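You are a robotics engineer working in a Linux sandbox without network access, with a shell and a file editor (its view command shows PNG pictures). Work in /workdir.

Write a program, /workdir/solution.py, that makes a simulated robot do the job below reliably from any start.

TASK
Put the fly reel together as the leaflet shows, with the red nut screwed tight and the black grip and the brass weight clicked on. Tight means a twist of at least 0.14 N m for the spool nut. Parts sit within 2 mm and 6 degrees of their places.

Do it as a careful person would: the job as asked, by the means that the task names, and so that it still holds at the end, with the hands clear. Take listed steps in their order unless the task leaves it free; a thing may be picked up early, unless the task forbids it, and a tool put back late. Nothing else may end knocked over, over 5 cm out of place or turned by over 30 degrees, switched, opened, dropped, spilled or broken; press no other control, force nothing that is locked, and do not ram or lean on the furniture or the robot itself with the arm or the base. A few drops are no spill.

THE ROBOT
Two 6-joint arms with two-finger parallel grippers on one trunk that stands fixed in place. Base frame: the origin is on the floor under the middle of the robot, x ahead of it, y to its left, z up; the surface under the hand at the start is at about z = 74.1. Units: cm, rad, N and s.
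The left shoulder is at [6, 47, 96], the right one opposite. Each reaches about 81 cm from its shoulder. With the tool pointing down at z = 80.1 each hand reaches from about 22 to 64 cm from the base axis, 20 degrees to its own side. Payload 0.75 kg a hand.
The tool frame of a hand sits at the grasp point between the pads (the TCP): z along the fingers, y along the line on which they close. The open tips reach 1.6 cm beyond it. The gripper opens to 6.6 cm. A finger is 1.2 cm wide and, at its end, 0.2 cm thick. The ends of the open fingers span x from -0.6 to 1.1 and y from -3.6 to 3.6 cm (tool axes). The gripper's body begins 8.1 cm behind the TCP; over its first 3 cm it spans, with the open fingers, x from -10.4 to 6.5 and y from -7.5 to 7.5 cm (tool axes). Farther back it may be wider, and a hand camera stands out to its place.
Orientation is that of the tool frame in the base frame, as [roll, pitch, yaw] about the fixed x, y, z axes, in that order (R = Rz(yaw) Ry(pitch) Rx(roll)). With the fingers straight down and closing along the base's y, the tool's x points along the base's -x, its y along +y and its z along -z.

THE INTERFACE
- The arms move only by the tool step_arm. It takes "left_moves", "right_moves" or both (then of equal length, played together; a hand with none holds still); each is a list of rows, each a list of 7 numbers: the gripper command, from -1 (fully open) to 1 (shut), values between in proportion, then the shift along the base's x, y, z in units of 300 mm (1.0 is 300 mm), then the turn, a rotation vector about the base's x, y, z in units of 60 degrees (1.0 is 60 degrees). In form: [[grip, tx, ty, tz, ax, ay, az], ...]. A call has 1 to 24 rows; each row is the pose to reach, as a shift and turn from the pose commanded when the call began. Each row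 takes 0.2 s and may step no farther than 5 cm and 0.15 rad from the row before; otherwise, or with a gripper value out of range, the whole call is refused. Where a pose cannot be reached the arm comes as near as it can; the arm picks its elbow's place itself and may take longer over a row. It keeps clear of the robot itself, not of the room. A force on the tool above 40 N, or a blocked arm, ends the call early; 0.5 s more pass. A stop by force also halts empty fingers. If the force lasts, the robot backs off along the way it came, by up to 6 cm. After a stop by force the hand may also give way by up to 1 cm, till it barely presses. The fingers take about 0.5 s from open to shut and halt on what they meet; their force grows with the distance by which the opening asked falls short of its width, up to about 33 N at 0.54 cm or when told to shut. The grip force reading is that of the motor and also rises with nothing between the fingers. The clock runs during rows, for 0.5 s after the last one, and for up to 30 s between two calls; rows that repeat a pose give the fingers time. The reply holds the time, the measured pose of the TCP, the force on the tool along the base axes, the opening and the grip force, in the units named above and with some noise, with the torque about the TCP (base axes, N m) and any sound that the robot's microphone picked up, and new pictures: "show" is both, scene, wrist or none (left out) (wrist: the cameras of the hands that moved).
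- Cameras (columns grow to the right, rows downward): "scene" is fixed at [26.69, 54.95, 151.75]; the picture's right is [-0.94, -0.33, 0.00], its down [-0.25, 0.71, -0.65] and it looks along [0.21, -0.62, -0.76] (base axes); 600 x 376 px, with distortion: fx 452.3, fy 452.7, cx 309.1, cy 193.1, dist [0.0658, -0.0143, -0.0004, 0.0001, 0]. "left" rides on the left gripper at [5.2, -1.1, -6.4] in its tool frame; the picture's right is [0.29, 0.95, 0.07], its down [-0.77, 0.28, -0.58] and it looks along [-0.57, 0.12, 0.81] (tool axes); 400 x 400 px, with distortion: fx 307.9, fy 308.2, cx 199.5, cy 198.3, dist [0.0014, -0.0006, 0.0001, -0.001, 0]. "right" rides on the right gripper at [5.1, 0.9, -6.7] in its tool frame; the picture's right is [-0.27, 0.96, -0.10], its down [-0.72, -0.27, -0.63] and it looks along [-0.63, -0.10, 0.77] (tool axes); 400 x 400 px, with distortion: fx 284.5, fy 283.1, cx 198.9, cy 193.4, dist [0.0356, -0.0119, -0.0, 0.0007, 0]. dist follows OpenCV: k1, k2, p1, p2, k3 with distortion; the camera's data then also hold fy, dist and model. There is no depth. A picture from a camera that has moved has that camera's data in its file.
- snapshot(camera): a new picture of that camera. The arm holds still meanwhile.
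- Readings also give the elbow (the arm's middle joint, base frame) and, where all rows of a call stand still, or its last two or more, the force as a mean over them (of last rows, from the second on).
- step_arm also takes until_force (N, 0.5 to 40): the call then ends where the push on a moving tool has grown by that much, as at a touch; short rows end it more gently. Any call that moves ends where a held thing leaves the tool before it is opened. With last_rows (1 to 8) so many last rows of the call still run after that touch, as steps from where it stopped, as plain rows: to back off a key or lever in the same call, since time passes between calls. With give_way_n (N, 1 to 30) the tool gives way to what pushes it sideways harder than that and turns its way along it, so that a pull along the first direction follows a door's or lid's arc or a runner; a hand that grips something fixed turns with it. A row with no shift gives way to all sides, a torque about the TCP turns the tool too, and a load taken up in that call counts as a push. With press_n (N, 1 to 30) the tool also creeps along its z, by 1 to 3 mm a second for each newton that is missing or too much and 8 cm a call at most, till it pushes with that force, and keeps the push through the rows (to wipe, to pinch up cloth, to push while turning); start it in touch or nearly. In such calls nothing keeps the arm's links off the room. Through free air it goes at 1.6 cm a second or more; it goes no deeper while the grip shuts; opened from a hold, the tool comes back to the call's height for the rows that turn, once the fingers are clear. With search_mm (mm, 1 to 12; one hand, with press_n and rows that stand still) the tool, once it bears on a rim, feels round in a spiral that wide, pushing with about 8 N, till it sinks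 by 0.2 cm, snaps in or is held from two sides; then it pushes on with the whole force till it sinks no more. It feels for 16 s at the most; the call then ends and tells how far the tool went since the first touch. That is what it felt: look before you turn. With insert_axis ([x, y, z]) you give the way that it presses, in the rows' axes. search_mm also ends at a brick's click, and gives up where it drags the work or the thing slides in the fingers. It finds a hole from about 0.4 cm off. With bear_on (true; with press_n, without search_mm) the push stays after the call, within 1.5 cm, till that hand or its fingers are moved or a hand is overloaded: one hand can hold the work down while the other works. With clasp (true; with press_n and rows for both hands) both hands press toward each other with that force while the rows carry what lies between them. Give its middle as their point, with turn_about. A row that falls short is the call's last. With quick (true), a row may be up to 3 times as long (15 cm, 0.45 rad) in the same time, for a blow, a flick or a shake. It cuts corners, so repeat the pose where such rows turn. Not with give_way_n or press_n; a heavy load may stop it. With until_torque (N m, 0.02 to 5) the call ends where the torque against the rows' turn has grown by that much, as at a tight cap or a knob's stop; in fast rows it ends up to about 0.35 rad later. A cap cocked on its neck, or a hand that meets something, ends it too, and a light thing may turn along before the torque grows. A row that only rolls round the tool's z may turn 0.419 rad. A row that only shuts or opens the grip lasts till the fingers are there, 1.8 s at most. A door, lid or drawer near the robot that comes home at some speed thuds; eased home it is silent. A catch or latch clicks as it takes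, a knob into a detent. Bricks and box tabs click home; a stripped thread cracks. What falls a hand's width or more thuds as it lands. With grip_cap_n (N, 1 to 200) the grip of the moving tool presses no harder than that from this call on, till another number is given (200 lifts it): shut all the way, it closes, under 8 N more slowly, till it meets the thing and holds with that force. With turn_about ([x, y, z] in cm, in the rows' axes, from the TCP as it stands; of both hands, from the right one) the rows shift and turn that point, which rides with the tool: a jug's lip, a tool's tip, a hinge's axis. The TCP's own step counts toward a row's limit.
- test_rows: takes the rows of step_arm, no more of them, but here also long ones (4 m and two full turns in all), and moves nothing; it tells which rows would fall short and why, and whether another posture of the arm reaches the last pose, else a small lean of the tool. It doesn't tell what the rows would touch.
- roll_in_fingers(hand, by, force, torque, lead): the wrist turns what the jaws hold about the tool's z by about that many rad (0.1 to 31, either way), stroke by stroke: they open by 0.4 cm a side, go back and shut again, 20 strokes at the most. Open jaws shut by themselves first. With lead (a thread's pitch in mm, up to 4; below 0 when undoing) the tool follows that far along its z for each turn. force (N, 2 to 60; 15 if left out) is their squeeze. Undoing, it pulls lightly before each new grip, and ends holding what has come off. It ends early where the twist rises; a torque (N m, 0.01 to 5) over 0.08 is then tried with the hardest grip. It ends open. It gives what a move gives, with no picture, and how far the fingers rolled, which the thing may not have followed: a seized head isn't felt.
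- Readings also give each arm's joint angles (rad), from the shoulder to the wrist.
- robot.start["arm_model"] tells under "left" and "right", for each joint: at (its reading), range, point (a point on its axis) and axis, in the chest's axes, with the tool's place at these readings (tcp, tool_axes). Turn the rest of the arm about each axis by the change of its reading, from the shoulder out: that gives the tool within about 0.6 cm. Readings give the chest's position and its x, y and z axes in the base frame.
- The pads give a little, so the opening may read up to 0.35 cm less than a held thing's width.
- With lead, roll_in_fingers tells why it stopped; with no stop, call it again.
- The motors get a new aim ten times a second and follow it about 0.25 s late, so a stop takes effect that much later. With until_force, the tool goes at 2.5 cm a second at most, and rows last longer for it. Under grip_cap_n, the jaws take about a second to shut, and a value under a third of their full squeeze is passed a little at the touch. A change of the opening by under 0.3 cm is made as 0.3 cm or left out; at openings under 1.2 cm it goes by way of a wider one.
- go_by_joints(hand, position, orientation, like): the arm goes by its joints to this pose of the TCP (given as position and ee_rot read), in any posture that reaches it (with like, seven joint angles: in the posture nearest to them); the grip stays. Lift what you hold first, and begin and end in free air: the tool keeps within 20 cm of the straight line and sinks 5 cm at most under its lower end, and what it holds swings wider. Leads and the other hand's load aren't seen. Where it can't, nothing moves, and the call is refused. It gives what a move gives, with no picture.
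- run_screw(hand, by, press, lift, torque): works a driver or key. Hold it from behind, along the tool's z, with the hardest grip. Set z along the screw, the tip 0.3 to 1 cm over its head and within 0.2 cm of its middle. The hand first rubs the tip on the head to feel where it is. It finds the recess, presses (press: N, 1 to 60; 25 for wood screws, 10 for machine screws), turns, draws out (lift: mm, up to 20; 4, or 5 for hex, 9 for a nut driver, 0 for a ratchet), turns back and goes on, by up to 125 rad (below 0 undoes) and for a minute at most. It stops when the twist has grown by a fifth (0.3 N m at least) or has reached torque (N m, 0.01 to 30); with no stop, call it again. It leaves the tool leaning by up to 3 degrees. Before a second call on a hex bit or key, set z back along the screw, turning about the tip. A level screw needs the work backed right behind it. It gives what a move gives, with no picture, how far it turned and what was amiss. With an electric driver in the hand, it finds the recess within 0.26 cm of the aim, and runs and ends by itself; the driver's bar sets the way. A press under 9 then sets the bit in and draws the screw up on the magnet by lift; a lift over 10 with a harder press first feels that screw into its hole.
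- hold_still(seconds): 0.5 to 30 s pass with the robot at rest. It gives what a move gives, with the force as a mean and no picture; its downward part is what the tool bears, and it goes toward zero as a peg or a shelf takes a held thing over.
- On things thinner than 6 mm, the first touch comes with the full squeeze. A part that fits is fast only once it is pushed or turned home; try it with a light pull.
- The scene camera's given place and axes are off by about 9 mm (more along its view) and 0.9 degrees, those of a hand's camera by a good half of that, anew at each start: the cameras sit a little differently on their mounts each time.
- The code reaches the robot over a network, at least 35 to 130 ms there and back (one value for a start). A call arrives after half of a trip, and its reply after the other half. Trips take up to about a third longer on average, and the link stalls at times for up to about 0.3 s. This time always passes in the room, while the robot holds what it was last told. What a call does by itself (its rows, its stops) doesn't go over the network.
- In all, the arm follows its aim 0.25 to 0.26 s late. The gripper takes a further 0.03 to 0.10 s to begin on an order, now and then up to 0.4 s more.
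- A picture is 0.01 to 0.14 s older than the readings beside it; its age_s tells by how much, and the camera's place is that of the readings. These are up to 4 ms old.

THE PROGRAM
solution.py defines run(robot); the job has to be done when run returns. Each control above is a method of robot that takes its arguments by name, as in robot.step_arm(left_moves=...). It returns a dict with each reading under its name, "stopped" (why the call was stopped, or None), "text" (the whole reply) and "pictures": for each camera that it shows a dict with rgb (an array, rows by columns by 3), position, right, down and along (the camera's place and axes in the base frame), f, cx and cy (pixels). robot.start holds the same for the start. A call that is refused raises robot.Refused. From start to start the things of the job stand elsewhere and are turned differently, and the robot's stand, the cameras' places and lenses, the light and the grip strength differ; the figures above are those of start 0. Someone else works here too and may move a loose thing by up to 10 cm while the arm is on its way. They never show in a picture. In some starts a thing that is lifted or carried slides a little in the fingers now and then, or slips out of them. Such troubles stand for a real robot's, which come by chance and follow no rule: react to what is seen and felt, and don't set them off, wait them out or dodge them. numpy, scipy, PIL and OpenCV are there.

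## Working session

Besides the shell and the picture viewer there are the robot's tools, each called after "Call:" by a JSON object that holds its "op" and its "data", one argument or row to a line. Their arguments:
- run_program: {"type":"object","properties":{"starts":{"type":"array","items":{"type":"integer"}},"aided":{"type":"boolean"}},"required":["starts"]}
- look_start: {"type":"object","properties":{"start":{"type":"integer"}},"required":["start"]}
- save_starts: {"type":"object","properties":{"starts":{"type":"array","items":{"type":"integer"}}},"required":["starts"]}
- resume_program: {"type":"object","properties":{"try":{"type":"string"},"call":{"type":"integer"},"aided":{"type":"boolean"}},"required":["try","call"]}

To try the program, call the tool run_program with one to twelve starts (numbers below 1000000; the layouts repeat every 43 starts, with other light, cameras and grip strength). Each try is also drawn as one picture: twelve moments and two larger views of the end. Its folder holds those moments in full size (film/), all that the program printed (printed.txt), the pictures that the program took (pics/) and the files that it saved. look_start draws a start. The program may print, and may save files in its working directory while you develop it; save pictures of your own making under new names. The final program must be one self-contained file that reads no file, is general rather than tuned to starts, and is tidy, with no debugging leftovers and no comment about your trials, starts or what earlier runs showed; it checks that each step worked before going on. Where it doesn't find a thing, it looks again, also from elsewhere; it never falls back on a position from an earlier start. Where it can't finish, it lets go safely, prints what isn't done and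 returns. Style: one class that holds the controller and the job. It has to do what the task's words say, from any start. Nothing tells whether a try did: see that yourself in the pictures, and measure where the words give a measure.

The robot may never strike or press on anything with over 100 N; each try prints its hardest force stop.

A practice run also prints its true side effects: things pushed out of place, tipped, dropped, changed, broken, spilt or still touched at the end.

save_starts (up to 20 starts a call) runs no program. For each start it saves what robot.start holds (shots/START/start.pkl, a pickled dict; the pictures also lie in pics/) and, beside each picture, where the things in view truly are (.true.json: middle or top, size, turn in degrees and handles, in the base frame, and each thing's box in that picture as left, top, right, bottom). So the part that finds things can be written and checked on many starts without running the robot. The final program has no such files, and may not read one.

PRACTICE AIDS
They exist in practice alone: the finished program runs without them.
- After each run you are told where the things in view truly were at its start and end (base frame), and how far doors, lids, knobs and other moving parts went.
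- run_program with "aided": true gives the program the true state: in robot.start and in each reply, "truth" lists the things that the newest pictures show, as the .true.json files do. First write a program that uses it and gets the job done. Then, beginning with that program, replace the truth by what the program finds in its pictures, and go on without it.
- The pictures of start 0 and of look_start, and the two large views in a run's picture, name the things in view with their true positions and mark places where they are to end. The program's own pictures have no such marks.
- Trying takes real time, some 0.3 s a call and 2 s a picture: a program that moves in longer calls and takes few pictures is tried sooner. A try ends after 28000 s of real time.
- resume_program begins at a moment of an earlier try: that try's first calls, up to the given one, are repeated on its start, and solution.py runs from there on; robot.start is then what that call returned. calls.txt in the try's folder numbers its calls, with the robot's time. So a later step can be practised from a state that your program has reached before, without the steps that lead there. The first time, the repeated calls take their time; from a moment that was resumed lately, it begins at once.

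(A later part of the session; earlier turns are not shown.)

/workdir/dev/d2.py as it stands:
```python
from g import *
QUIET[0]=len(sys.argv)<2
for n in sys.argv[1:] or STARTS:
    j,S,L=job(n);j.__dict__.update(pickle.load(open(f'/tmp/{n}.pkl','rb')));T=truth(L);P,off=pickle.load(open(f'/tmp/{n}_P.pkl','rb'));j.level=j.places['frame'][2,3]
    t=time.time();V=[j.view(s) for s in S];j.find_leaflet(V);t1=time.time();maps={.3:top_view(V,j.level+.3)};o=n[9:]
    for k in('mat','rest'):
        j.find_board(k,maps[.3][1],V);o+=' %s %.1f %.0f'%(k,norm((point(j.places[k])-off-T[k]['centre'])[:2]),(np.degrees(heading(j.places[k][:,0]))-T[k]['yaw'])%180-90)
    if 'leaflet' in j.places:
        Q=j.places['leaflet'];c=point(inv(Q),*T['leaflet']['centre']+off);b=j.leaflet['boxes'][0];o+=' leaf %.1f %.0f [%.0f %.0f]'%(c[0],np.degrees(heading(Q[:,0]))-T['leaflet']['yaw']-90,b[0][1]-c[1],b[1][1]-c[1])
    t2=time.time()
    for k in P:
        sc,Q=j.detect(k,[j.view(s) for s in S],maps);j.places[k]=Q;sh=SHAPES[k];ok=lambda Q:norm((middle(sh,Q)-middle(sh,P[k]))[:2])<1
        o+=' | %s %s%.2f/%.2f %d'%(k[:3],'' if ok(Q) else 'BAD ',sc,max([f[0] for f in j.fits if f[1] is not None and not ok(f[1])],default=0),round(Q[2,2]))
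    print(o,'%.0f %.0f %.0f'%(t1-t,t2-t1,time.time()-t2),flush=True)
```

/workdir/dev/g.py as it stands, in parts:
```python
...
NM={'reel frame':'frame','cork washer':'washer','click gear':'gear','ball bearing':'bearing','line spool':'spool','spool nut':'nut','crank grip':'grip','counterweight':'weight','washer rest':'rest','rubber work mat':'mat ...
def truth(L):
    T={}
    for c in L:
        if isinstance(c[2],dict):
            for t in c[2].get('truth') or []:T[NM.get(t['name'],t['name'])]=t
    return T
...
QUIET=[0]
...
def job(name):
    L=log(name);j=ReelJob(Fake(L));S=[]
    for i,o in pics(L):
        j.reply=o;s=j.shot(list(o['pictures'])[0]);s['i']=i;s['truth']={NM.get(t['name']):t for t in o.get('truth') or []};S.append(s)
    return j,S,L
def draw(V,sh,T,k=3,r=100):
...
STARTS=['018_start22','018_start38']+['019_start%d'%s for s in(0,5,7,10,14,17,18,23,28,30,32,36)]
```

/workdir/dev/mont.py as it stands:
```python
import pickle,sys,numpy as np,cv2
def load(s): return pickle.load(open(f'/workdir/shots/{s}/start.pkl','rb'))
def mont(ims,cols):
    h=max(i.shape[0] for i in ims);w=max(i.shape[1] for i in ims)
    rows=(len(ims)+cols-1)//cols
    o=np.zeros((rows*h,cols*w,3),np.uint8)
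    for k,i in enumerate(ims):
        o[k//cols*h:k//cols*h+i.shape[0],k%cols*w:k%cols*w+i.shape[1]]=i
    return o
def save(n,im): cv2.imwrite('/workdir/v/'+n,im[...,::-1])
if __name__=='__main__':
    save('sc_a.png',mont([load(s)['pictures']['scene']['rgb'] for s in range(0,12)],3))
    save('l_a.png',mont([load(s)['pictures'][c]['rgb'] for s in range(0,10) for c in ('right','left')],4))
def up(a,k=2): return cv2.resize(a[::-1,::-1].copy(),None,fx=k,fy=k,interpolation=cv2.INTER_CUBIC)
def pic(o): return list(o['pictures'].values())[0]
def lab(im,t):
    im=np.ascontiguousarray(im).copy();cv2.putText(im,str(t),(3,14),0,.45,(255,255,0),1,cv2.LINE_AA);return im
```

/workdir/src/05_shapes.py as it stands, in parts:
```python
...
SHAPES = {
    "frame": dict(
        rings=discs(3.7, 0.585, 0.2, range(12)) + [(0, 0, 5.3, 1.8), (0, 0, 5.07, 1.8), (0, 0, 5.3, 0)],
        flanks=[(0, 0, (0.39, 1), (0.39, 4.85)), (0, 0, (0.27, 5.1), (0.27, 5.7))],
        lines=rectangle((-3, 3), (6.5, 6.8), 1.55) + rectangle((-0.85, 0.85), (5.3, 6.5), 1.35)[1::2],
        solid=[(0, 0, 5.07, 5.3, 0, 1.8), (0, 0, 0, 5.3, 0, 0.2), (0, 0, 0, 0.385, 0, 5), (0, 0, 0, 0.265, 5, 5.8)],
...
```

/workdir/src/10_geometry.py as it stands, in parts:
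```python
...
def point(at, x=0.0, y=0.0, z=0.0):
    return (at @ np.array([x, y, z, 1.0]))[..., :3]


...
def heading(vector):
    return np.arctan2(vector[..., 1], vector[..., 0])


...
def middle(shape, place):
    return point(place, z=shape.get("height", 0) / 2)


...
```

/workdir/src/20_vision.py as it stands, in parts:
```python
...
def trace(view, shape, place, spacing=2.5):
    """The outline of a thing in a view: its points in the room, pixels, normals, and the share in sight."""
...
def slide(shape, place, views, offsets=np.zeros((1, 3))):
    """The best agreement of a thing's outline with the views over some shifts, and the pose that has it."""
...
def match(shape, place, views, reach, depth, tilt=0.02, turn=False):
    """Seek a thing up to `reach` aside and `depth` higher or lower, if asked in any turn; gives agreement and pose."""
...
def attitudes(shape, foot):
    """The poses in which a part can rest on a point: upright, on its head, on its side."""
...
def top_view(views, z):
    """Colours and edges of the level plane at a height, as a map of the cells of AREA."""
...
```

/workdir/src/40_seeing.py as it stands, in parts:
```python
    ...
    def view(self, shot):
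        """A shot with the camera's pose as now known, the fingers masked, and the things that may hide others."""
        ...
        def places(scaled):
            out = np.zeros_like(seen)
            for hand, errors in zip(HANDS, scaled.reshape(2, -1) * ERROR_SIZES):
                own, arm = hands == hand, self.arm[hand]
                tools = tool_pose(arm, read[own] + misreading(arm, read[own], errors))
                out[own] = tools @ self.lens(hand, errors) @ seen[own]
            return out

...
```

View /workdir/start0/pics/000_scene.png

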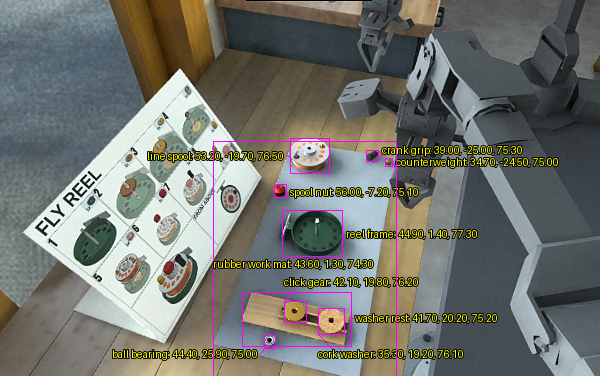

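```bash
cd /workdir/dev && ls /tmp/*.pkl | head -40; cat d1.py; (python d2.py 018_start38 019_start23 019_start30 > /tmp/a.txt 2>&1 &  python d2.py 019_start14 019_start36 > /tmp/b.txt 2>&1; wait); cat /tmp/a.txt /tmp/b.txt; python - <<'E'
import pickle,numpy as np
np.set_printoptions(precision=2,suppress=True,linewidth=200)
for n in ['018_start38','019_start23','019_start30','019_start14','019_start36']:
    P,off=pickle.load(open(f'/tmp/{n}_P.pkl','rb'));D=pickle.load(open(f'/tmp/{n}.pkl','rb'))
    print(n,'frame',D['places']['frame'][:3,3],{k:P[k][:3,3].round(1).tolist() for k in P})
E
```

```text
/tmp/018_start22.pkl
/tmp/018_start22_P.pkl
/tmp/018_start38.pkl
/tmp/018_start38_P.pkl
/tmp/019_start0.pkl
/tmp/019_start0_P.pkl
/tmp/019_start10.pkl
/tmp/019_start10_P.pkl
/tmp/019_start14.pkl
/tmp/019_start14_P.pkl
/tmp/019_start17.pkl
/tmp/019_start17_P.pkl
/tmp/019_start18.pkl
/tmp/019_start18_P.pkl
/tmp/019_start23.pkl
/tmp/019_start23_P.pkl
/tmp/019_start28.pkl
/tmp/019_start28_P.pkl
/tmp/019_start30.pkl
/tmp/019_start30_P.pkl
/tmp/019_start32.pkl
/tmp/019_start32_P.pkl
/tmp/019_start36.pkl
/tmp/019_start36_P.pkl
/tmp/019_start5.pkl
/tmp/019_start5_P.pkl
/tmp/019_start7.pkl
/tmp/019_start7_P.pkl
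/tmp/a2_1.pkl
/tmp/a2_4.pkl
/tmp/a7.pkl
from g import *
R={}
for n in STARTS:
    j,S,L=job(n);j.__dict__.update(pickle.load(open(f'/tmp/{n}.pkl','rb')));T=truth(L);F=j.places['frame']
    off=point(F,y=.75)-[*T['frame']['centre'][:2],T['frame']['foot_top_z'][0]];V=[j.view(s) for s in S[:18]];P={}
    for k in('spool','washer','gear','nut','bearing','weight','grip'):
        t=T[k];sh=SHAPES[k];G=shift(*off+[*t['centre'][:2],t['foot_top_z'][0]])
        if k=='grip':G=pose(about(1,1.5),off+t['centre'])@shift(z=-1.34)
        W=sorted([v for v in V if trace(v,sh,G)[3]>.7],key=lambda v:norm(point(v['camera']-G)))[:5]
        sc,Q=match(sh,G,W,.7,.4,turn=True);P[k]=Q;R.setdefault(k,[]).append([sc,len(W),*tint(sh,Q,W),*(middle(sh,Q)-middle(sh,G))])
        if k=='spool':R[k][-1].append(np.degrees(wrap(heading(Q[:3,0])-np.radians(t['yaw']))))
    pickle.dump((P,off),open(f'/tmp/{n}_P.pkl','wb'))
for k in R:print(k);print(np.array(R[k]).T[[0,1,2,3,6]+[7]*(k=='spool')])
   leaflet 759 939
   mat 0.46
   rest 0.72
   spool [[0.77, 0.91, 2.1, 57.02, -23.06, 77.2, 1.0], [0.11, 0.23, 2.1, 40.56, 16.9, 77.93, 1.0], [0.01, 0.22, 2.1, 21.88, -40.5, 76.76, 1.0]]
   washer [[0.68, 0.47, 1.1, 42.15, 18.34, 76.9, 1.0], [0.68, 0.51, 2.1, 42.15, 18.35, 76.89, 1.0], [0.45, 0.49, 2.1, 49.33, 19.44, 77.31, 1.0]]
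   gear [[0.68, 0.71, 2.1, 49.1, 19.05, 76.93, 1.0], [0.65, 0.56, 1.1, 49.11, 19.06, 76.93, 1.0], [0.57, 0.42, 0.3, 49.11, 19.05, 76.93, 1.0]]
   nut [[0.8, 0.5, 2.1, 65.09, -12.16, 75.69, 1.0], [0.8, 0.82, 1.1, 65.09, -12.17, 75.69, 1.0]]
   bearing [[0.54, 0.74, 1.1, 41.24, 26.67, 75.85, 1.0], [0.54, 0.45, 2.1, 41.26, 26.69, 75.94, 1.0], [0.49, 0.33, 1.1, 26.25, 34.05, 76.67, 0.0]]
   weight [[0.61, 0.5, 1.1, 51.22, -35.96, 75.27, 1.0], [0.47, 0.27, 2.1, 46.4, 18.73, 76.46, 0.01], [0.46, 0.35, 1.1, 46.69, 18.77, 76.32, 0.01]]
   grip [[0.42, 0.47, 2.1, 26.18, 22.25, 78.23, 1.0], [0.4, 0.35, 1.1, 26.43, 33.85, 76.79, 1.0], [0.33, 0.37, 1.1, 29.54, 23.22, 76.3, 0.07]]
38 mat 0.1 -0 rest 0.1 0 leaf 2.1 -0 [-25 30] | spo 0.77/0.11 1 | was 0.68/0.45 1 | gea 0.68/0.29 1 | nut 0.80/0.00 1 | bea 0.54/0.49 1 | wei 0.61/0.47 1 | gri BAD 0.42/0.42 1 2 8 40
   leaflet 1362 1481
   mat 0.54
   rest 0.72
   spool [[0.62, 0.92, 2.1, 37.43, -39.84, 77.33, 1.0], [0.13, 0.27, 2.1, 27.98, -42.81, 77.16, 1.0], [0.08, 0.24, 2.1, 23.54, 11.67, 76.68, 1.0]]
   washer [[0.81, 0.63, 1.1, 47.71, 1.98, 76.84, 1.0], [0.8, 0.61, 2.1, 47.71, 1.98, 76.83, 1.0], [0.8, 0.44, 0.3, 47.71, 1.98, 76.83, 1.0]]
   gear [[0.78, 0.6, 1.1, 41.63, 4.03, 76.96, 1.0], [0.78, 0.74, 2.1, 41.63, 4.02, 76.97, 1.0], [0.56, 0.39, 0.3, 41.98, 4.02, 76.43, 1.0]]
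   nut [[0.83, 0.85, 1.1, 27.21, -15.95, 75.93, 1.0], [0.83, 0.59, 2.1, 27.21, -15.95, 75.92, 1.0]]
   bearing [[0.54, 0.68, 1.1, 45.28, 11.23, 75.45, 1.0], [0.44, 0.38, 2.1, 44.3, 3.01, 77.0, -0.03], [0.35, 0.46, 1.1, 33.94, 49.03, 75.8, -0.0]]
   weight [[0.55, 0.55, 2.1, 25.88, -36.41, 75.81, 1.0], [0.55, 0.73, 1.1, 25.88, -36.41, 75.8, 1.0], [0.44, 0.46, 1.1, 39.43, 5.52, 76.38, 0.0]]
   grip [[0.5, 0.39, 2.1, 44.31, 3.45, 76.82, 0.07], [0.44, 0.47, 2.1, 36.92, 48.02, 76.72, 0.07], [0.41, 0.44, 1.1, 36.29, 48.41, 76.23, 0.07]]
23 mat 0.1 -0 rest 0.2 -1 leaf 2.3 -0 [-25 29] | spo 0.62/0.13 1 | was 0.81/0.40 1 | gea 0.78/0.45 1 | nut 0.83/0.00 1 | bea 0.54/0.44 1 | wei 0.55/0.44 1 | gri BAD 0.50/0.50 0 2 7 41
   leaflet 1181 1320
   mat 0.60
   rest 0.73
   spool [[0.79, 0.89, 2.1, 44.4, -23.42, 75.23, 1.0], [0.17, 0.33, 2.1, 42.16, -23.05, 75.38, 1.0], [0.1, 0.26, 2.1, 25.86, 9.81, 75.08, 1.0]]
   washer [[0.79, 0.61, 2.1, 27.88, 11.46, 74.89, 1.0], [0.78, 0.38, 0.3, 27.88, 11.47, 74.9, 1.0], [0.78, 0.54, 1.1, 27.88, 11.45, 74.89, 1.0]]
   gear [[0.81, 0.45, 0.3, 33.58, 14.08, 74.98, 1.0], [0.81, 0.78, 2.1, 33.57, 14.07, 74.99, 1.0], [0.81, 0.63, 1.1, 33.57, 14.07, 74.98, 1.0]]
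   nut [[0.75, 0.81, 1.1, 32.1, -31.91, 73.84, 1.0], [0.74, 0.57, 2.1, 32.1, -31.9, 73.84, 1.0]]
   bearing [[0.65, 0.64, 1.1, 21.3, 1.81, 73.41, 1.0], [0.51, 0.49, 2.1, 21.28, 1.86, 74.23, 1.0], [0.4, 0.34, 1.1, 67.16, 48.28, 73.65, -0.0]]
   weight [[0.7, 0.65, 1.1, 26.71, -9.76, 73.76, 1.0], [0.69, 0.32, 2.1, 26.71, -9.76, 73.76, 1.0], [0.38, 0.34, 1.1, 24.86, 12.69, 73.74, 0.0]]
   grip [[0.46, 0.48, 2.1, 21.28, 1.76, 75.02, -1.0], [0.42, 0.27, 1.1, 40.96, -30.4, 74.0, 0.07], [0.4, 0.34, 2.1, 58.9, -4.61, 76.0, 1.0]]
30 mat 0.1 -1 rest 0.1 -0 leaf 2.3 0 [-25 23] | spo 0.79/0.17 1 | was 0.79/0.48 1 | gea 0.81/0.37 1 | nut 0.75/0.00 1 | bea 0.65/0.40 1 | wei 0.70/0.38 1 | gri BAD 0.46/0.46 -1 2 9 27
   leaflet 1102 1304
   mat 0.64
   rest 0.70
   spool [[0.69, 0.85, 2.1, 45.9, -6.8, 76.79, 1.0], [0.19, 0.41, 2.1, 43.0, -5.98, 76.81, 1.0], [0.12, 0.27, 2.1, 22.32, 40.78, 77.02, 1.0]]
   washer [[0.56, 0.4, 1.1, 40.16, 28.14, 76.41, 1.0], [0.55, 0.44, 2.1, 40.16, 28.14, 76.41, 1.0], [0.43, 0.49, 2.1, 47.12, 29.27, 76.31, 1.0]]
   gear [[0.79, 0.38, 0.3, 46.71, 29.2, 76.39, 1.0], [0.79, 0.75, 2.1, 46.71, 29.21, 76.39, 1.0], [0.78, 0.58, 1.1, 46.71, 29.21, 76.39, 1.0]]
   nut [[0.6, 0.62, 1.1, 43.28, -22.95, 75.01, 1.0], [0.56, 0.53, 2.1, 43.23, -22.94, 75.08, 1.0]]
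   bearing [[0.51, 0.3, 2.1, 62.98, 8.92, 75.48, 1.0], [0.49, 0.55, 1.1, 63.32, 8.99, 75.25, 1.0], [0.3, 0.34, 1.1, 22.94, 38.24, 75.9, -0.0]]
   weight [[0.65, 0.61, 1.1, 34.69, -7.0, 75.16, 1.0], [0.65, 0.33, 2.1, 34.69, -7.0, 75.17, 1.0], [0.38, 0.48, 1.1, 44.5, 28.69, 75.57, 1.0]]
   grip [[0.44, 0.33, 1.1, 30.57, -9.68, 76.2, 0.07], [0.29, 0.31, 2.1, 62.49, 9.07, 76.03, 0.07], [0.25, 0.36, 2.1, 21.69, -31.8, 77.63, 1.0]]
14 mat 0.0 0 rest 0.2 1 leaf 2.1 1 [-26 28] | spo 0.69/0.19 1 | was 0.56/0.43 1 | gea 0.79/0.37 1 | nut 0.60/0.00 1 | bea BAD 0.51/0.51 1 | wei 0.65/0.38 1 | gri 0.44/0.29 0 2 8 41
   leaflet 1175 1386
   mat 0.56
   rest 0.70
   spool [[0.78, 0.82, 2.1, 31.33, -19.88, 75.56, 1.0], [0.21, 0.42, 2.1, 29.48, -18.88, 75.1, 1.0], [0.19, 0.42, 2.1, 28.32, -19.34, 75.58, 1.0]]
   washer [[0.72, 0.49, 1.1, 27.69, 18.87, 75.18, 1.0], [0.72, 0.55, 2.1, 27.69, 18.87, 75.18, 1.0], [0.64, 0.38, 0.3, 27.7, 19.05, 74.98, 1.0]]
   gear [[0.7, 0.42, 0.3, 33.88, 16.73, 75.29, 1.0], [0.69, 0.57, 1.1, 33.87, 16.74, 75.29, 1.0], [0.68, 0.73, 2.1, 33.88, 16.75, 75.23, 1.0]]
   nut [[0.73, 0.42, 2.1, 20.03, -11.33, 74.12, 1.0], [0.72, 0.7, 1.1, 20.02, -11.33, 74.11, 1.0]]
   bearing [[0.53, 0.36, 1.1, 38.26, -5.22, 74.49, 0.01], [0.52, 0.36, 2.1, 37.31, 21.74, 74.31, 1.0], [0.52, 0.38, 2.1, 38.19, -5.36, 74.78, 0.0]]
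   weight [[0.43, 0.23, 2.1, 25.4, 20.52, 74.78, 0.0], [0.32, 0.36, 1.1, 31.53, 17.46, 74.76, -0.0], [0.31, 0.4, 1.1, 19.21, -33.04, 73.59, 1.0]]
   grip [[0.55, 0.39, 1.1, 43.37, -19.08, 74.12, 0.06], [0.46, 0.28, 2.1, 42.91, -18.92, 74.25, 0.07], [0.35, 0.32, 1.1, 38.53, -2.05, 74.42, 1.0]]
36 mat 0.0 -1 rest 0.1 -0 leaf 2.4 -0 [-24 23] | spo 0.78/0.21 1 | was 0.72/0.44 1 | gea 0.70/0.57 1 | nut 0.73/0.00 1 | bea BAD 0.53/0.53 0 | wei BAD 0.43/0.43 0 | gri 0.55/0.35 0 2 7 53
018_start38 frame [52.47  1.44 75.32] {'spool': [57.1, -23.1, 75.1], 'washer': [42.2, 18.3, 76.7], 'gear': [49.1, 19.1, 76.7], 'nut': [65.0, -12.2, 75.1], 'bearing': [41.3, 26.7, 75.0], 'weight': [51.2, -36.0, 74.7], 'grip': [40.0, 15.0, 75.9]}
019_start23 frame [ 38.96 -12.78  75.33] {'spool': [37.4, -39.8, 75.2], 'washer': [47.8, 2.0, 76.6], 'gear': [41.8, 4.1, 76.5], 'nut': [27.2, -16.0, 75.2], 'bearing': [45.2, 11.2, 74.9], 'weight': [25.9, -36.5, 75.0], 'grip': [24.9, -26.6, 75.6]}
019_start30 frame [36.97 -6.78 73.31] {'spool': [44.4, -23.4, 73.1], 'washer': [27.9, 11.4, 74.7], 'gear': [33.6, 14.1, 74.7], 'nut': [32.1, -31.9, 73.1], 'bearing': [21.3, 1.9, 73.2], 'weight': [26.8, -9.7, 73.2], 'grip': [41.6, -31.8, 73.5]}
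019_start14 frame [45.24 11.91 74.86] {'spool': [45.9, -6.8, 74.7], 'washer': [40.2, 28.1, 76.2], 'gear': [46.7, 29.2, 76.4], 'nut': [43.3, -23.0, 74.3], 'bearing': [64.0, 8.7, 74.1], 'weight': [34.7, -7.0, 74.6], 'grip': [31.1, -11.2, 75.4]}
019_start36 frame [25.6   3.6  73.54] {'spool': [31.4, -19.9, 73.6], 'washer': [27.7, 18.9, 74.9], 'gear': [33.9, 16.7, 75.0], 'nut': [20.1, -11.4, 73.4], 'bearing': [37.4, 21.8, 73.3], 'weight': [19.0, -33.0, 73.1], 'grip': [42.8, -20.3, 73.9]}
```

```bash
cd /workdir/dev && cat > d3.py <<'E'
from g import *
QUIET[0]=1
ims=[]
for n,k in [('018_start38','grip'),('019_start23','grip'),('019_start30','grip'),('019_start14','grip'),('019_start14','bearing'),('019_start36','bearing'),('019_start36','weight')]:
    j,S,L=job(n);j.__dict__.update(pickle.load(open(f'/tmp/{n}.pkl','rb')));P,off=pickle.load(open(f'/tmp/{n}_P.pkl','rb'));T=truth(L)
    V=[j.view(s) for s in S];sh=SHAPES[k];G=P[k];foot=point(G)
    W=sorted([v for v in V if trace(v,sh,G)[3]>.6],key=lambda view: norm(point(view["camera"]) - foot) ** 2 / (view["camera"][2, 3] - foot[2]))[:3]
    print(n,k,[round(slide(sh,G,[v])[0],2) for v in W],middle(sh,G)-off-T[k]['centre'],j.places['frame'][2,3],T[k]['foot_top_z'][0]+off[2])
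    a=draw(W,sh,G,4,50);b=draw(W,dict(rings=[(0,0,.01,sh['height']/2)]),G,4,50)
    z=[np.zeros((200,200,3),np.uint8)]*3
    ims+=(a+z)[:3]+(b+z)[:3]
save('d3.png',mont(ims,6))
E
python d3.py
```

```text
018_start38 grip [np.float64(0.44), np.float64(0.48), np.float64(0.52)] [ 0.14 -0.03 -0.25] 75.32229987255317 75.22420194483362
019_start23 grip [np.float64(0.38), np.float64(0.36), np.float64(0.47)] [-0.54 -0.09 -0.57] 75.33340098032991 75.23362457297205
019_start30 grip [np.float64(0.38), np.float64(0.38), np.float64(0.31)] [-0.54 -0.33 -0.48] 73.3127619483765 73.21005669580867
019_start14 grip [np.float64(0.41), np.float64(0.53), np.float64(0.41)] [ 0.16 -0.2  -0.22] 74.85786959270614 74.75456246053731
019_start14 bearing [np.float64(0.55), np.float64(0.58), np.float64(0.5)] [ 0.14 -0.14 -0.45] 74.85786959270614 74.55456246053731
019_start36 bearing [np.float64(0.56), np.float64(0.43), np.float64(0.54)] [ 0.2  -0.14 -0.28] 73.543261849713 73.54516757935131
019_start36 weight [np.float64(0.36), np.float64(0.53), np.float64(0.13)] [ 0.11 -0.01 -0.19] 73.543261849713 73.2451675793513
```

View /workdir/v/d3.png

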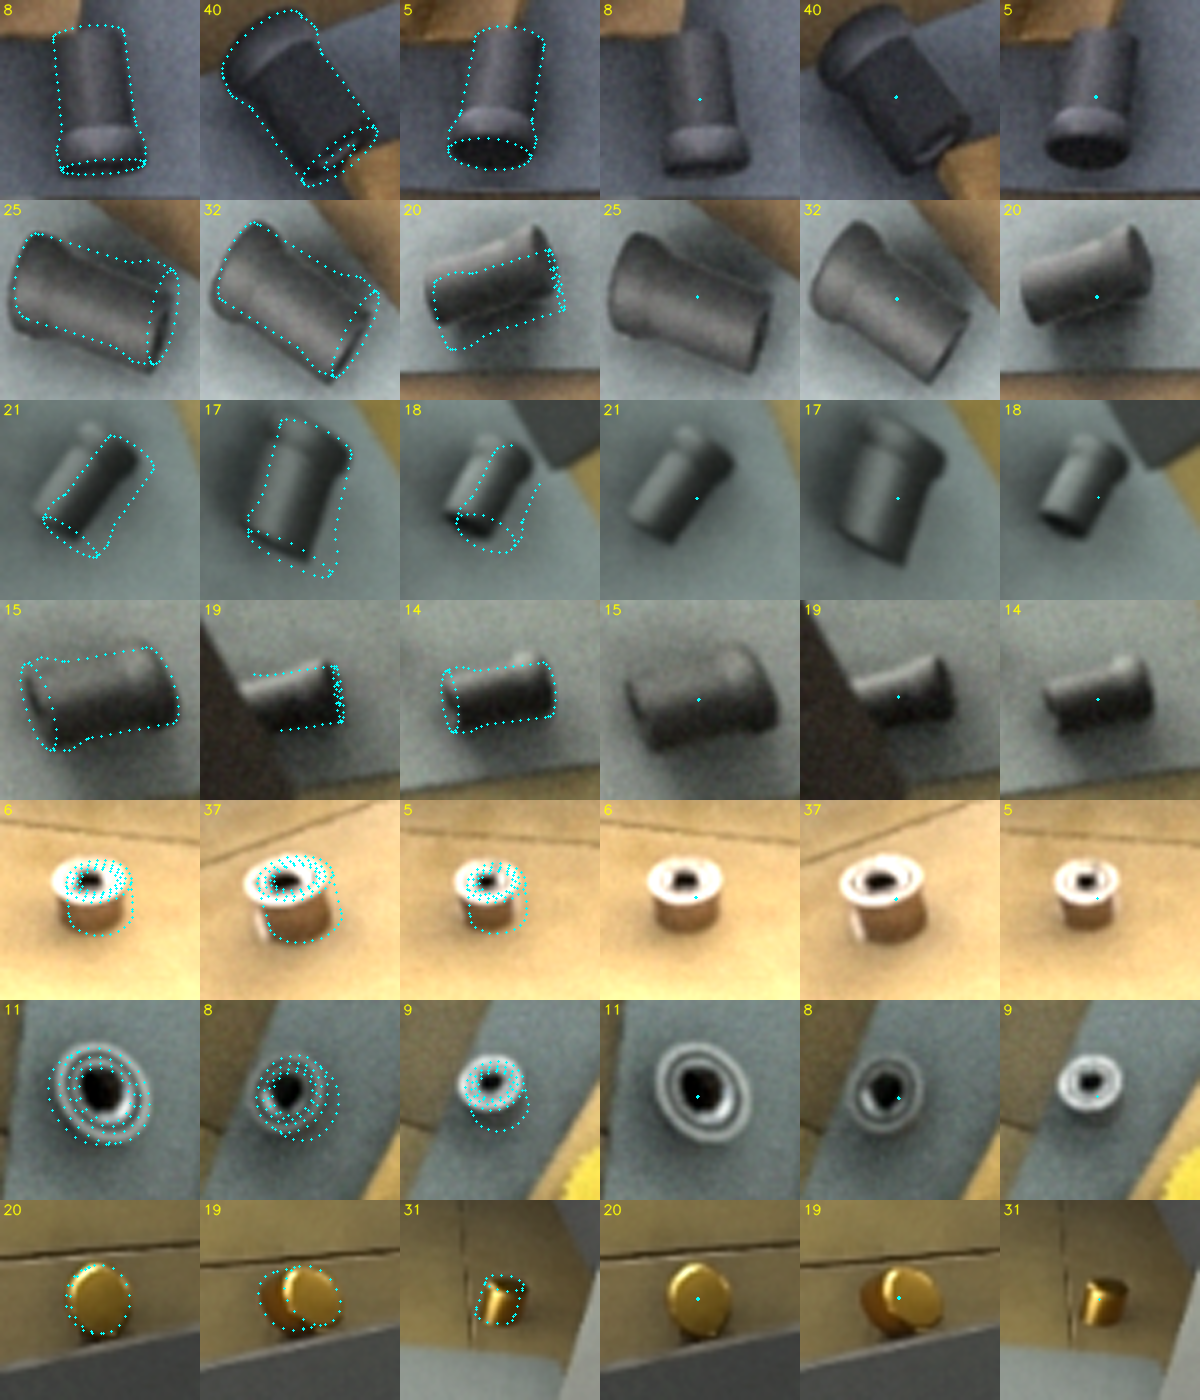

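```bash
cd /workdir/dev && cat > d4.py <<'E'
from g import *
QUIET[0]=1
ims=[]
for n in STARTS:
    k='grip'
    j,S,L=job(n);j.__dict__.update(pickle.load(open(f'/tmp/{n}.pkl','rb')));P,off=pickle.load(open(f'/tmp/{n}_P.pkl','rb'));T=truth(L)
    print(n,{a:b for a,b in T[k].items() if a not in('name','box')}, [a for a in T if a not in NM.values()])
    V=[j.view(s) for s in S[:18]]
    c,f=top_view(V,j.places['frame'][2,3]+.7)
    ims.append(lab(cv2.resize(np.clip(c,0,255).astype(np.uint8).transpose(1,0,2)[::-1,::-1],None,fx=.62,fy=.62,interpolation=cv2.INTER_AREA),n))
save('d4.png',mont(ims,3))
E
python d4.py
```

```text
018_start22 {'centre': [41.1, -33.2, 73.9], 'size': [1.8, 1.8, 2.7], 'yaw': -106.0, 'tilt': 86, 'foot_top_z': [72.8, 75.0]} []
018_start38 {'centre': [38.9, 14.7, 76.1], 'size': [1.8, 1.8, 2.7], 'yaw': 14.0, 'tilt': 86, 'foot_top_z': [75.1, 77.1]} []
019_start0 {'centre': [39.0, -25.0, 75.3], 'size': [1.8, 1.8, 2.7], 'yaw': -121.0, 'tilt': 86, 'foot_top_z': [74.3, 76.2]} []
019_start5 {'centre': [41.0, -33.7, 75.4], 'size': [1.8, 1.8, 2.7], 'yaw': 17.0, 'tilt': 86, 'foot_top_z': [74.3, 76.6]} []
019_start7 {'centre': [30.3, 3.1, 74.2], 'size': [1.8, 1.8, 2.7], 'yaw': -74.0, 'tilt': 86, 'foot_top_z': [73.1, 75.4]} []
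019_start10 {'centre': [26.8, 3.1, 75.4], 'size': [1.8, 1.8, 2.7], 'yaw': -79.0, 'tilt': 86, 'foot_top_z': [74.4, 76.4]} []
019_start14 {'centre': [31.1, -10.0, 75.7], 'size': [1.8, 1.8, 2.7], 'yaw': 89.0, 'tilt': 86, 'foot_top_z': [74.7, 76.7]} ['camp lantern']
019_start17 {'centre': [20.8, 1.0, 74.3], 'size': [1.8, 1.8, 2.7], 'yaw': -110.0, 'tilt': 86, 'foot_top_z': [73.2, 75.4]} ['camp lantern']
019_start18 {'centre': [36.5, -20.7, 74.5], 'size': [1.8, 1.8, 2.7], 'yaw': 158.0, 'tilt': 86, 'foot_top_z': [73.5, 75.5]} []
019_start23 {'centre': [25.7, -25.2, 76.1], 'size': [1.8, 1.8, 2.7], 'yaw': 96.0, 'tilt': 86, 'foot_top_z': [75.1, 77.1]} []
019_start28 {'centre': [31.3, -6.8, 75.1], 'size': [1.8, 1.8, 2.7], 'yaw': -14.0, 'tilt': 86, 'foot_top_z': [74.1, 76.1]} ['camp lantern']
019_start30 {'centre': [41.3, -30.2, 74.2], 'size': [1.8, 1.8, 2.7], 'yaw': 131.0, 'tilt': 86, 'foot_top_z': [73.3, 75.2]} []
019_start32 {'centre': [50.4, 4.3, 76.0], 'size': [1.8, 1.8, 2.7], 'yaw': -91.0, 'tilt': 86, 'foot_top_z': [75.0, 77.0]} []
019_start36 {'centre': [42.9, -19.0, 74.2], 'size': [1.8, 1.8, 2.7], 'yaw': 129.0, 'tilt': 86, 'foot_top_z': [73.1, 75.3]} []
```

View /workdir/v/d4.png

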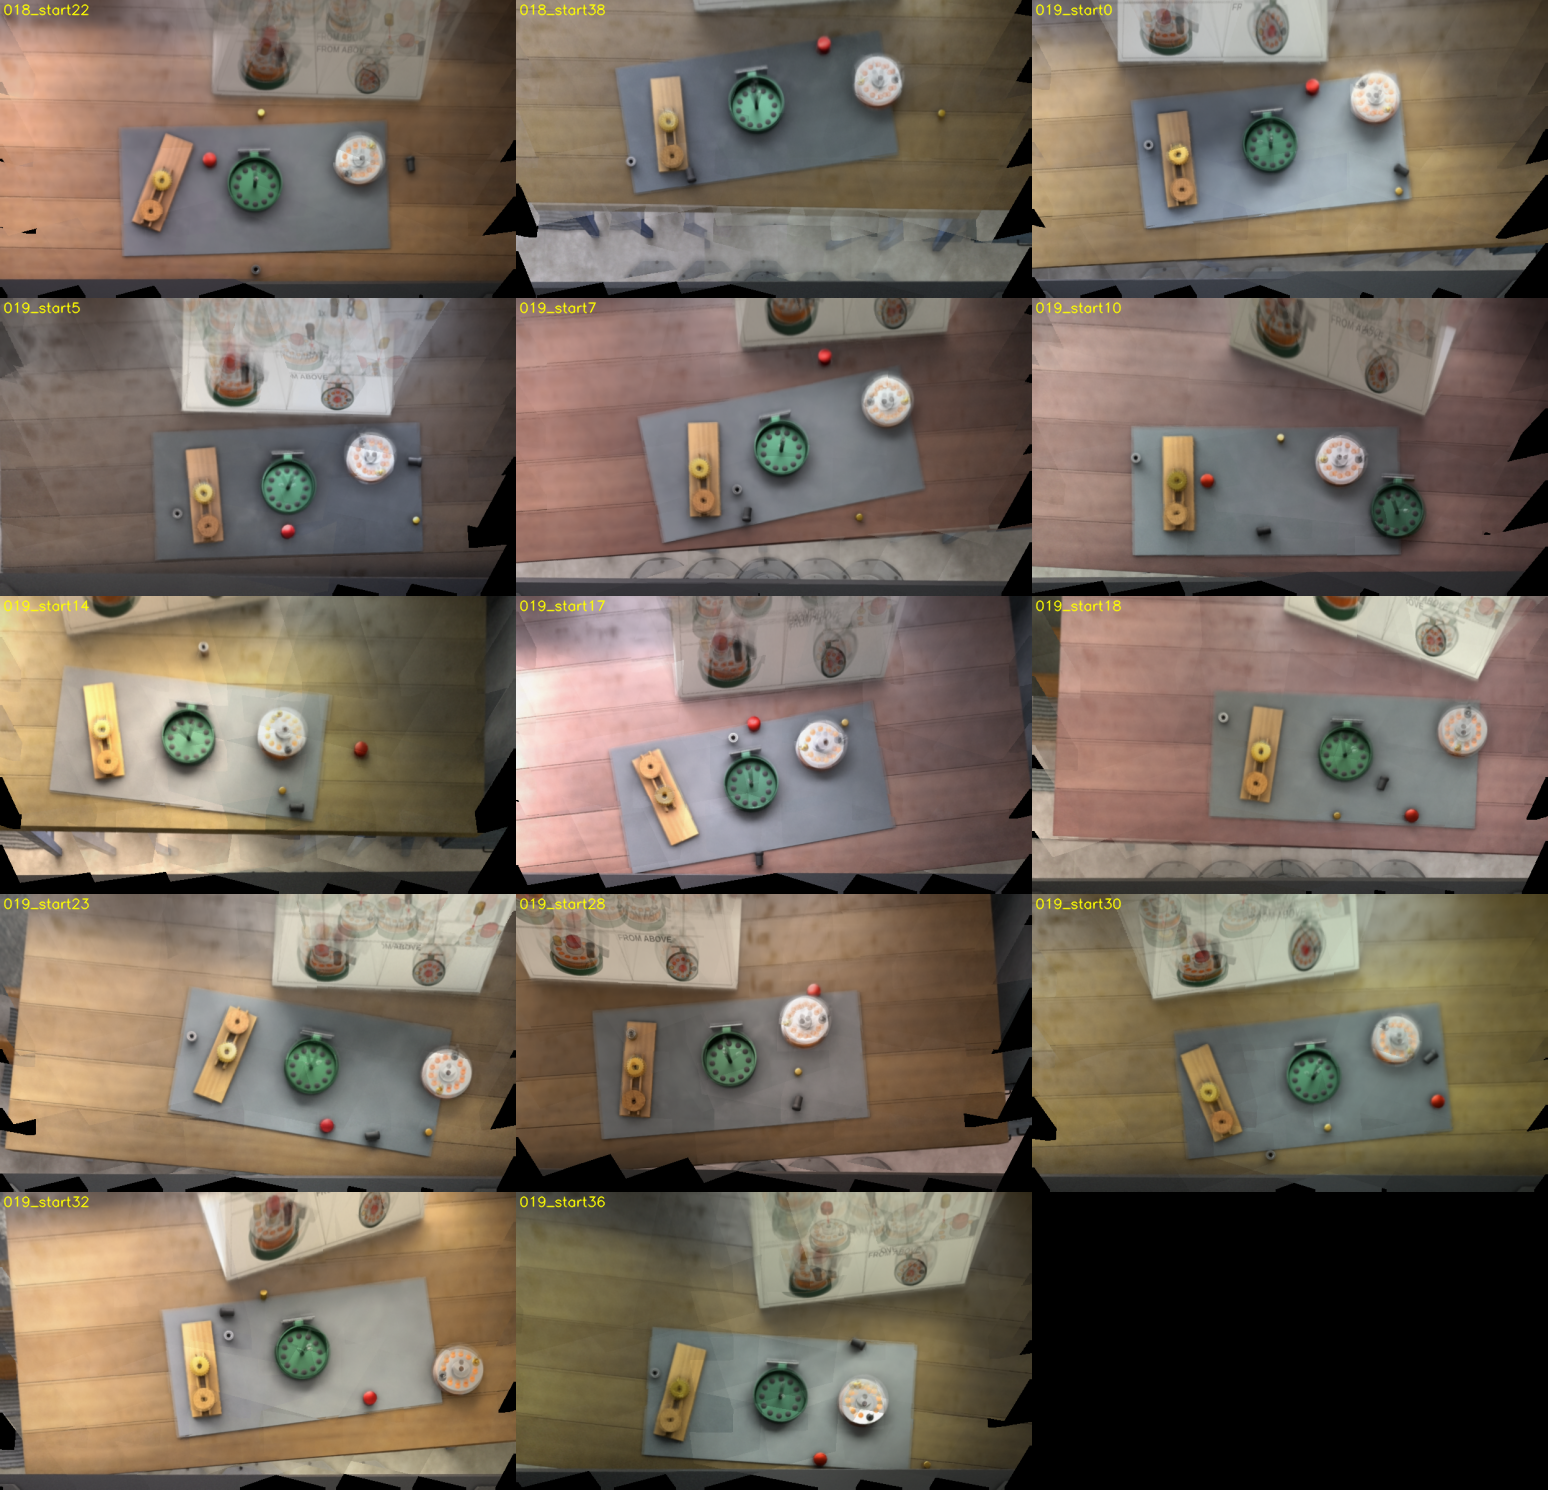

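```bash
cd /workdir/dev && cat > d5.py <<'E'
from g import *
QUIET[0]=1
mode=sys.argv[1]
def sharp(image,b=1.0,B=2.5,floor=1.5):
    sl=[]
    for blur in (b,B):
        smooth = cv2.GaussianBlur(image, (0, 0), blur)
        sl.append(cv2.Sobel(smooth, -1, 1, 0) + 1j * cv2.Sobel(smooth, -1, 0, 1))
    gain=(8 * (smooth.mean(2) + 60) / 160)
    f=(sl[0]**2).sum(2);m=np.sqrt(abs(f))+1e-6
    s=np.maximum(((sl[0]-sl[1])*sl[0].conj()).real.sum(2)/m,0)/gain
    return (f/m**2*s**2/(s**2+floor**2)).astype(np.complex64)
ims=[]
sh=SHAPES['grip']
if 'r' in mode: sh['rings']+=[(0,0,.75,1.86),(0,0,.9,2.3)]
for n in STARTS:
    k='grip'
    j,S,L=job(n);j.__dict__.update(pickle.load(open(f'/tmp/{n}.pkl','rb')));P,off=pickle.load(open(f'/tmp/{n}_P.pkl','rb'));T={}
    for s in S[:18]:T.update(s['truth'])
    foot=off+T[k]['centre']-[0,0,.84];G=attitudes(sh,foot)[-1]
    if 's' in mode:
        for s in S:s['field']=sharp(s['image'])
    V=[j.view(s) for s in S[:18]]
    W=sorted([v for v in V if trace(v,sh,G)[3]>.9],key=lambda view: norm(point(view["camera"]) - foot) ** 2 / (view["camera"][2, 3] - foot[2]))[:3]
    sc,Q=match(sh,G,W,.7,.2,turn=True)
    print(n,'%.2f'%sc,middle(sh,Q)-middle(sh,G),np.degrees(heading(Q[:3,2])).round())
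    ims+=draw(W,sh,Q,4,50)
save('d5%s.png'%mode,mont(ims,9))
E
(python d5.py s > /tmp/a.txt & python d5.py sr > /tmp/b.txt; wait); paste /tmp/a.txt /tmp/b.txt
```

```text
018_start22 0.72 [-0.02  0.06 -0.17] 7.0	018_start22 0.63 [ 0.06  0.07 -0.16] 7.0
018_start38 0.53 [ 0.16 -0.03 -0.27] -167.0	018_start38 0.40 [ 0.09 -0.22 -0.17] -177.0
019_start0 0.64 [ 0.25 -0.12 -0.32] 61.0	019_start0 0.46 [ 0.25 -0.1  -0.29] 61.0
019_start5 0.56 [-0.15 -0.03 -0.29] -96.0	019_start5 0.22 [-0.22  0.01 -0.17] 85.0
019_start7 0.62 [ 0.13  0.16 -0.05] 173.0	019_start7 0.53 [ 0.12  0.16 -0.06] 173.0
019_start10 0.48 [ 0.08 -0.   -0.42] 102.0	019_start10 0.21 [-0.34 -0.11  0.15] 85.0
019_start14 0.43 [ 0.17 -0.17 -0.14] -91.0	019_start14 0.31 [ 0.18 -0.18 -0.14] -92.0
019_start17 0.53 [-0.01  0.05 -0.33] 2.0	019_start17 0.33 [-0.01  0.04 -0.27] 3.0
019_start18 0.58 [-0.1   0.11 -0.23] -22.0	019_start18 0.43 [-0.1   0.1  -0.21] -22.0
019_start23 0.42 [-0.35 -0.18 -0.35] 112.0	019_start23 0.23 [-0.61 -0.14 -0.27] 100.0
019_start28 0.65 [-0.09  0.01 -0.18] 165.0	019_start28 0.48 [-0.13  0.02 -0.17] 166.0
019_start30 0.45 [-0.24  0.08 -0.09] -49.0	019_start30 0.31 [-0.22  0.06 -0.1 ] -51.0
019_start32 0.59 [-0.03 -0.01 -0.18] 90.0	019_start32 0.41 [-0.03 -0.01 -0.18] 90.0
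019_start36 0.57 [-0.06 -0.09 -0.14] -117.0	019_start36 0.32 [-0.08 -0.1  -0.12] -119.0
```

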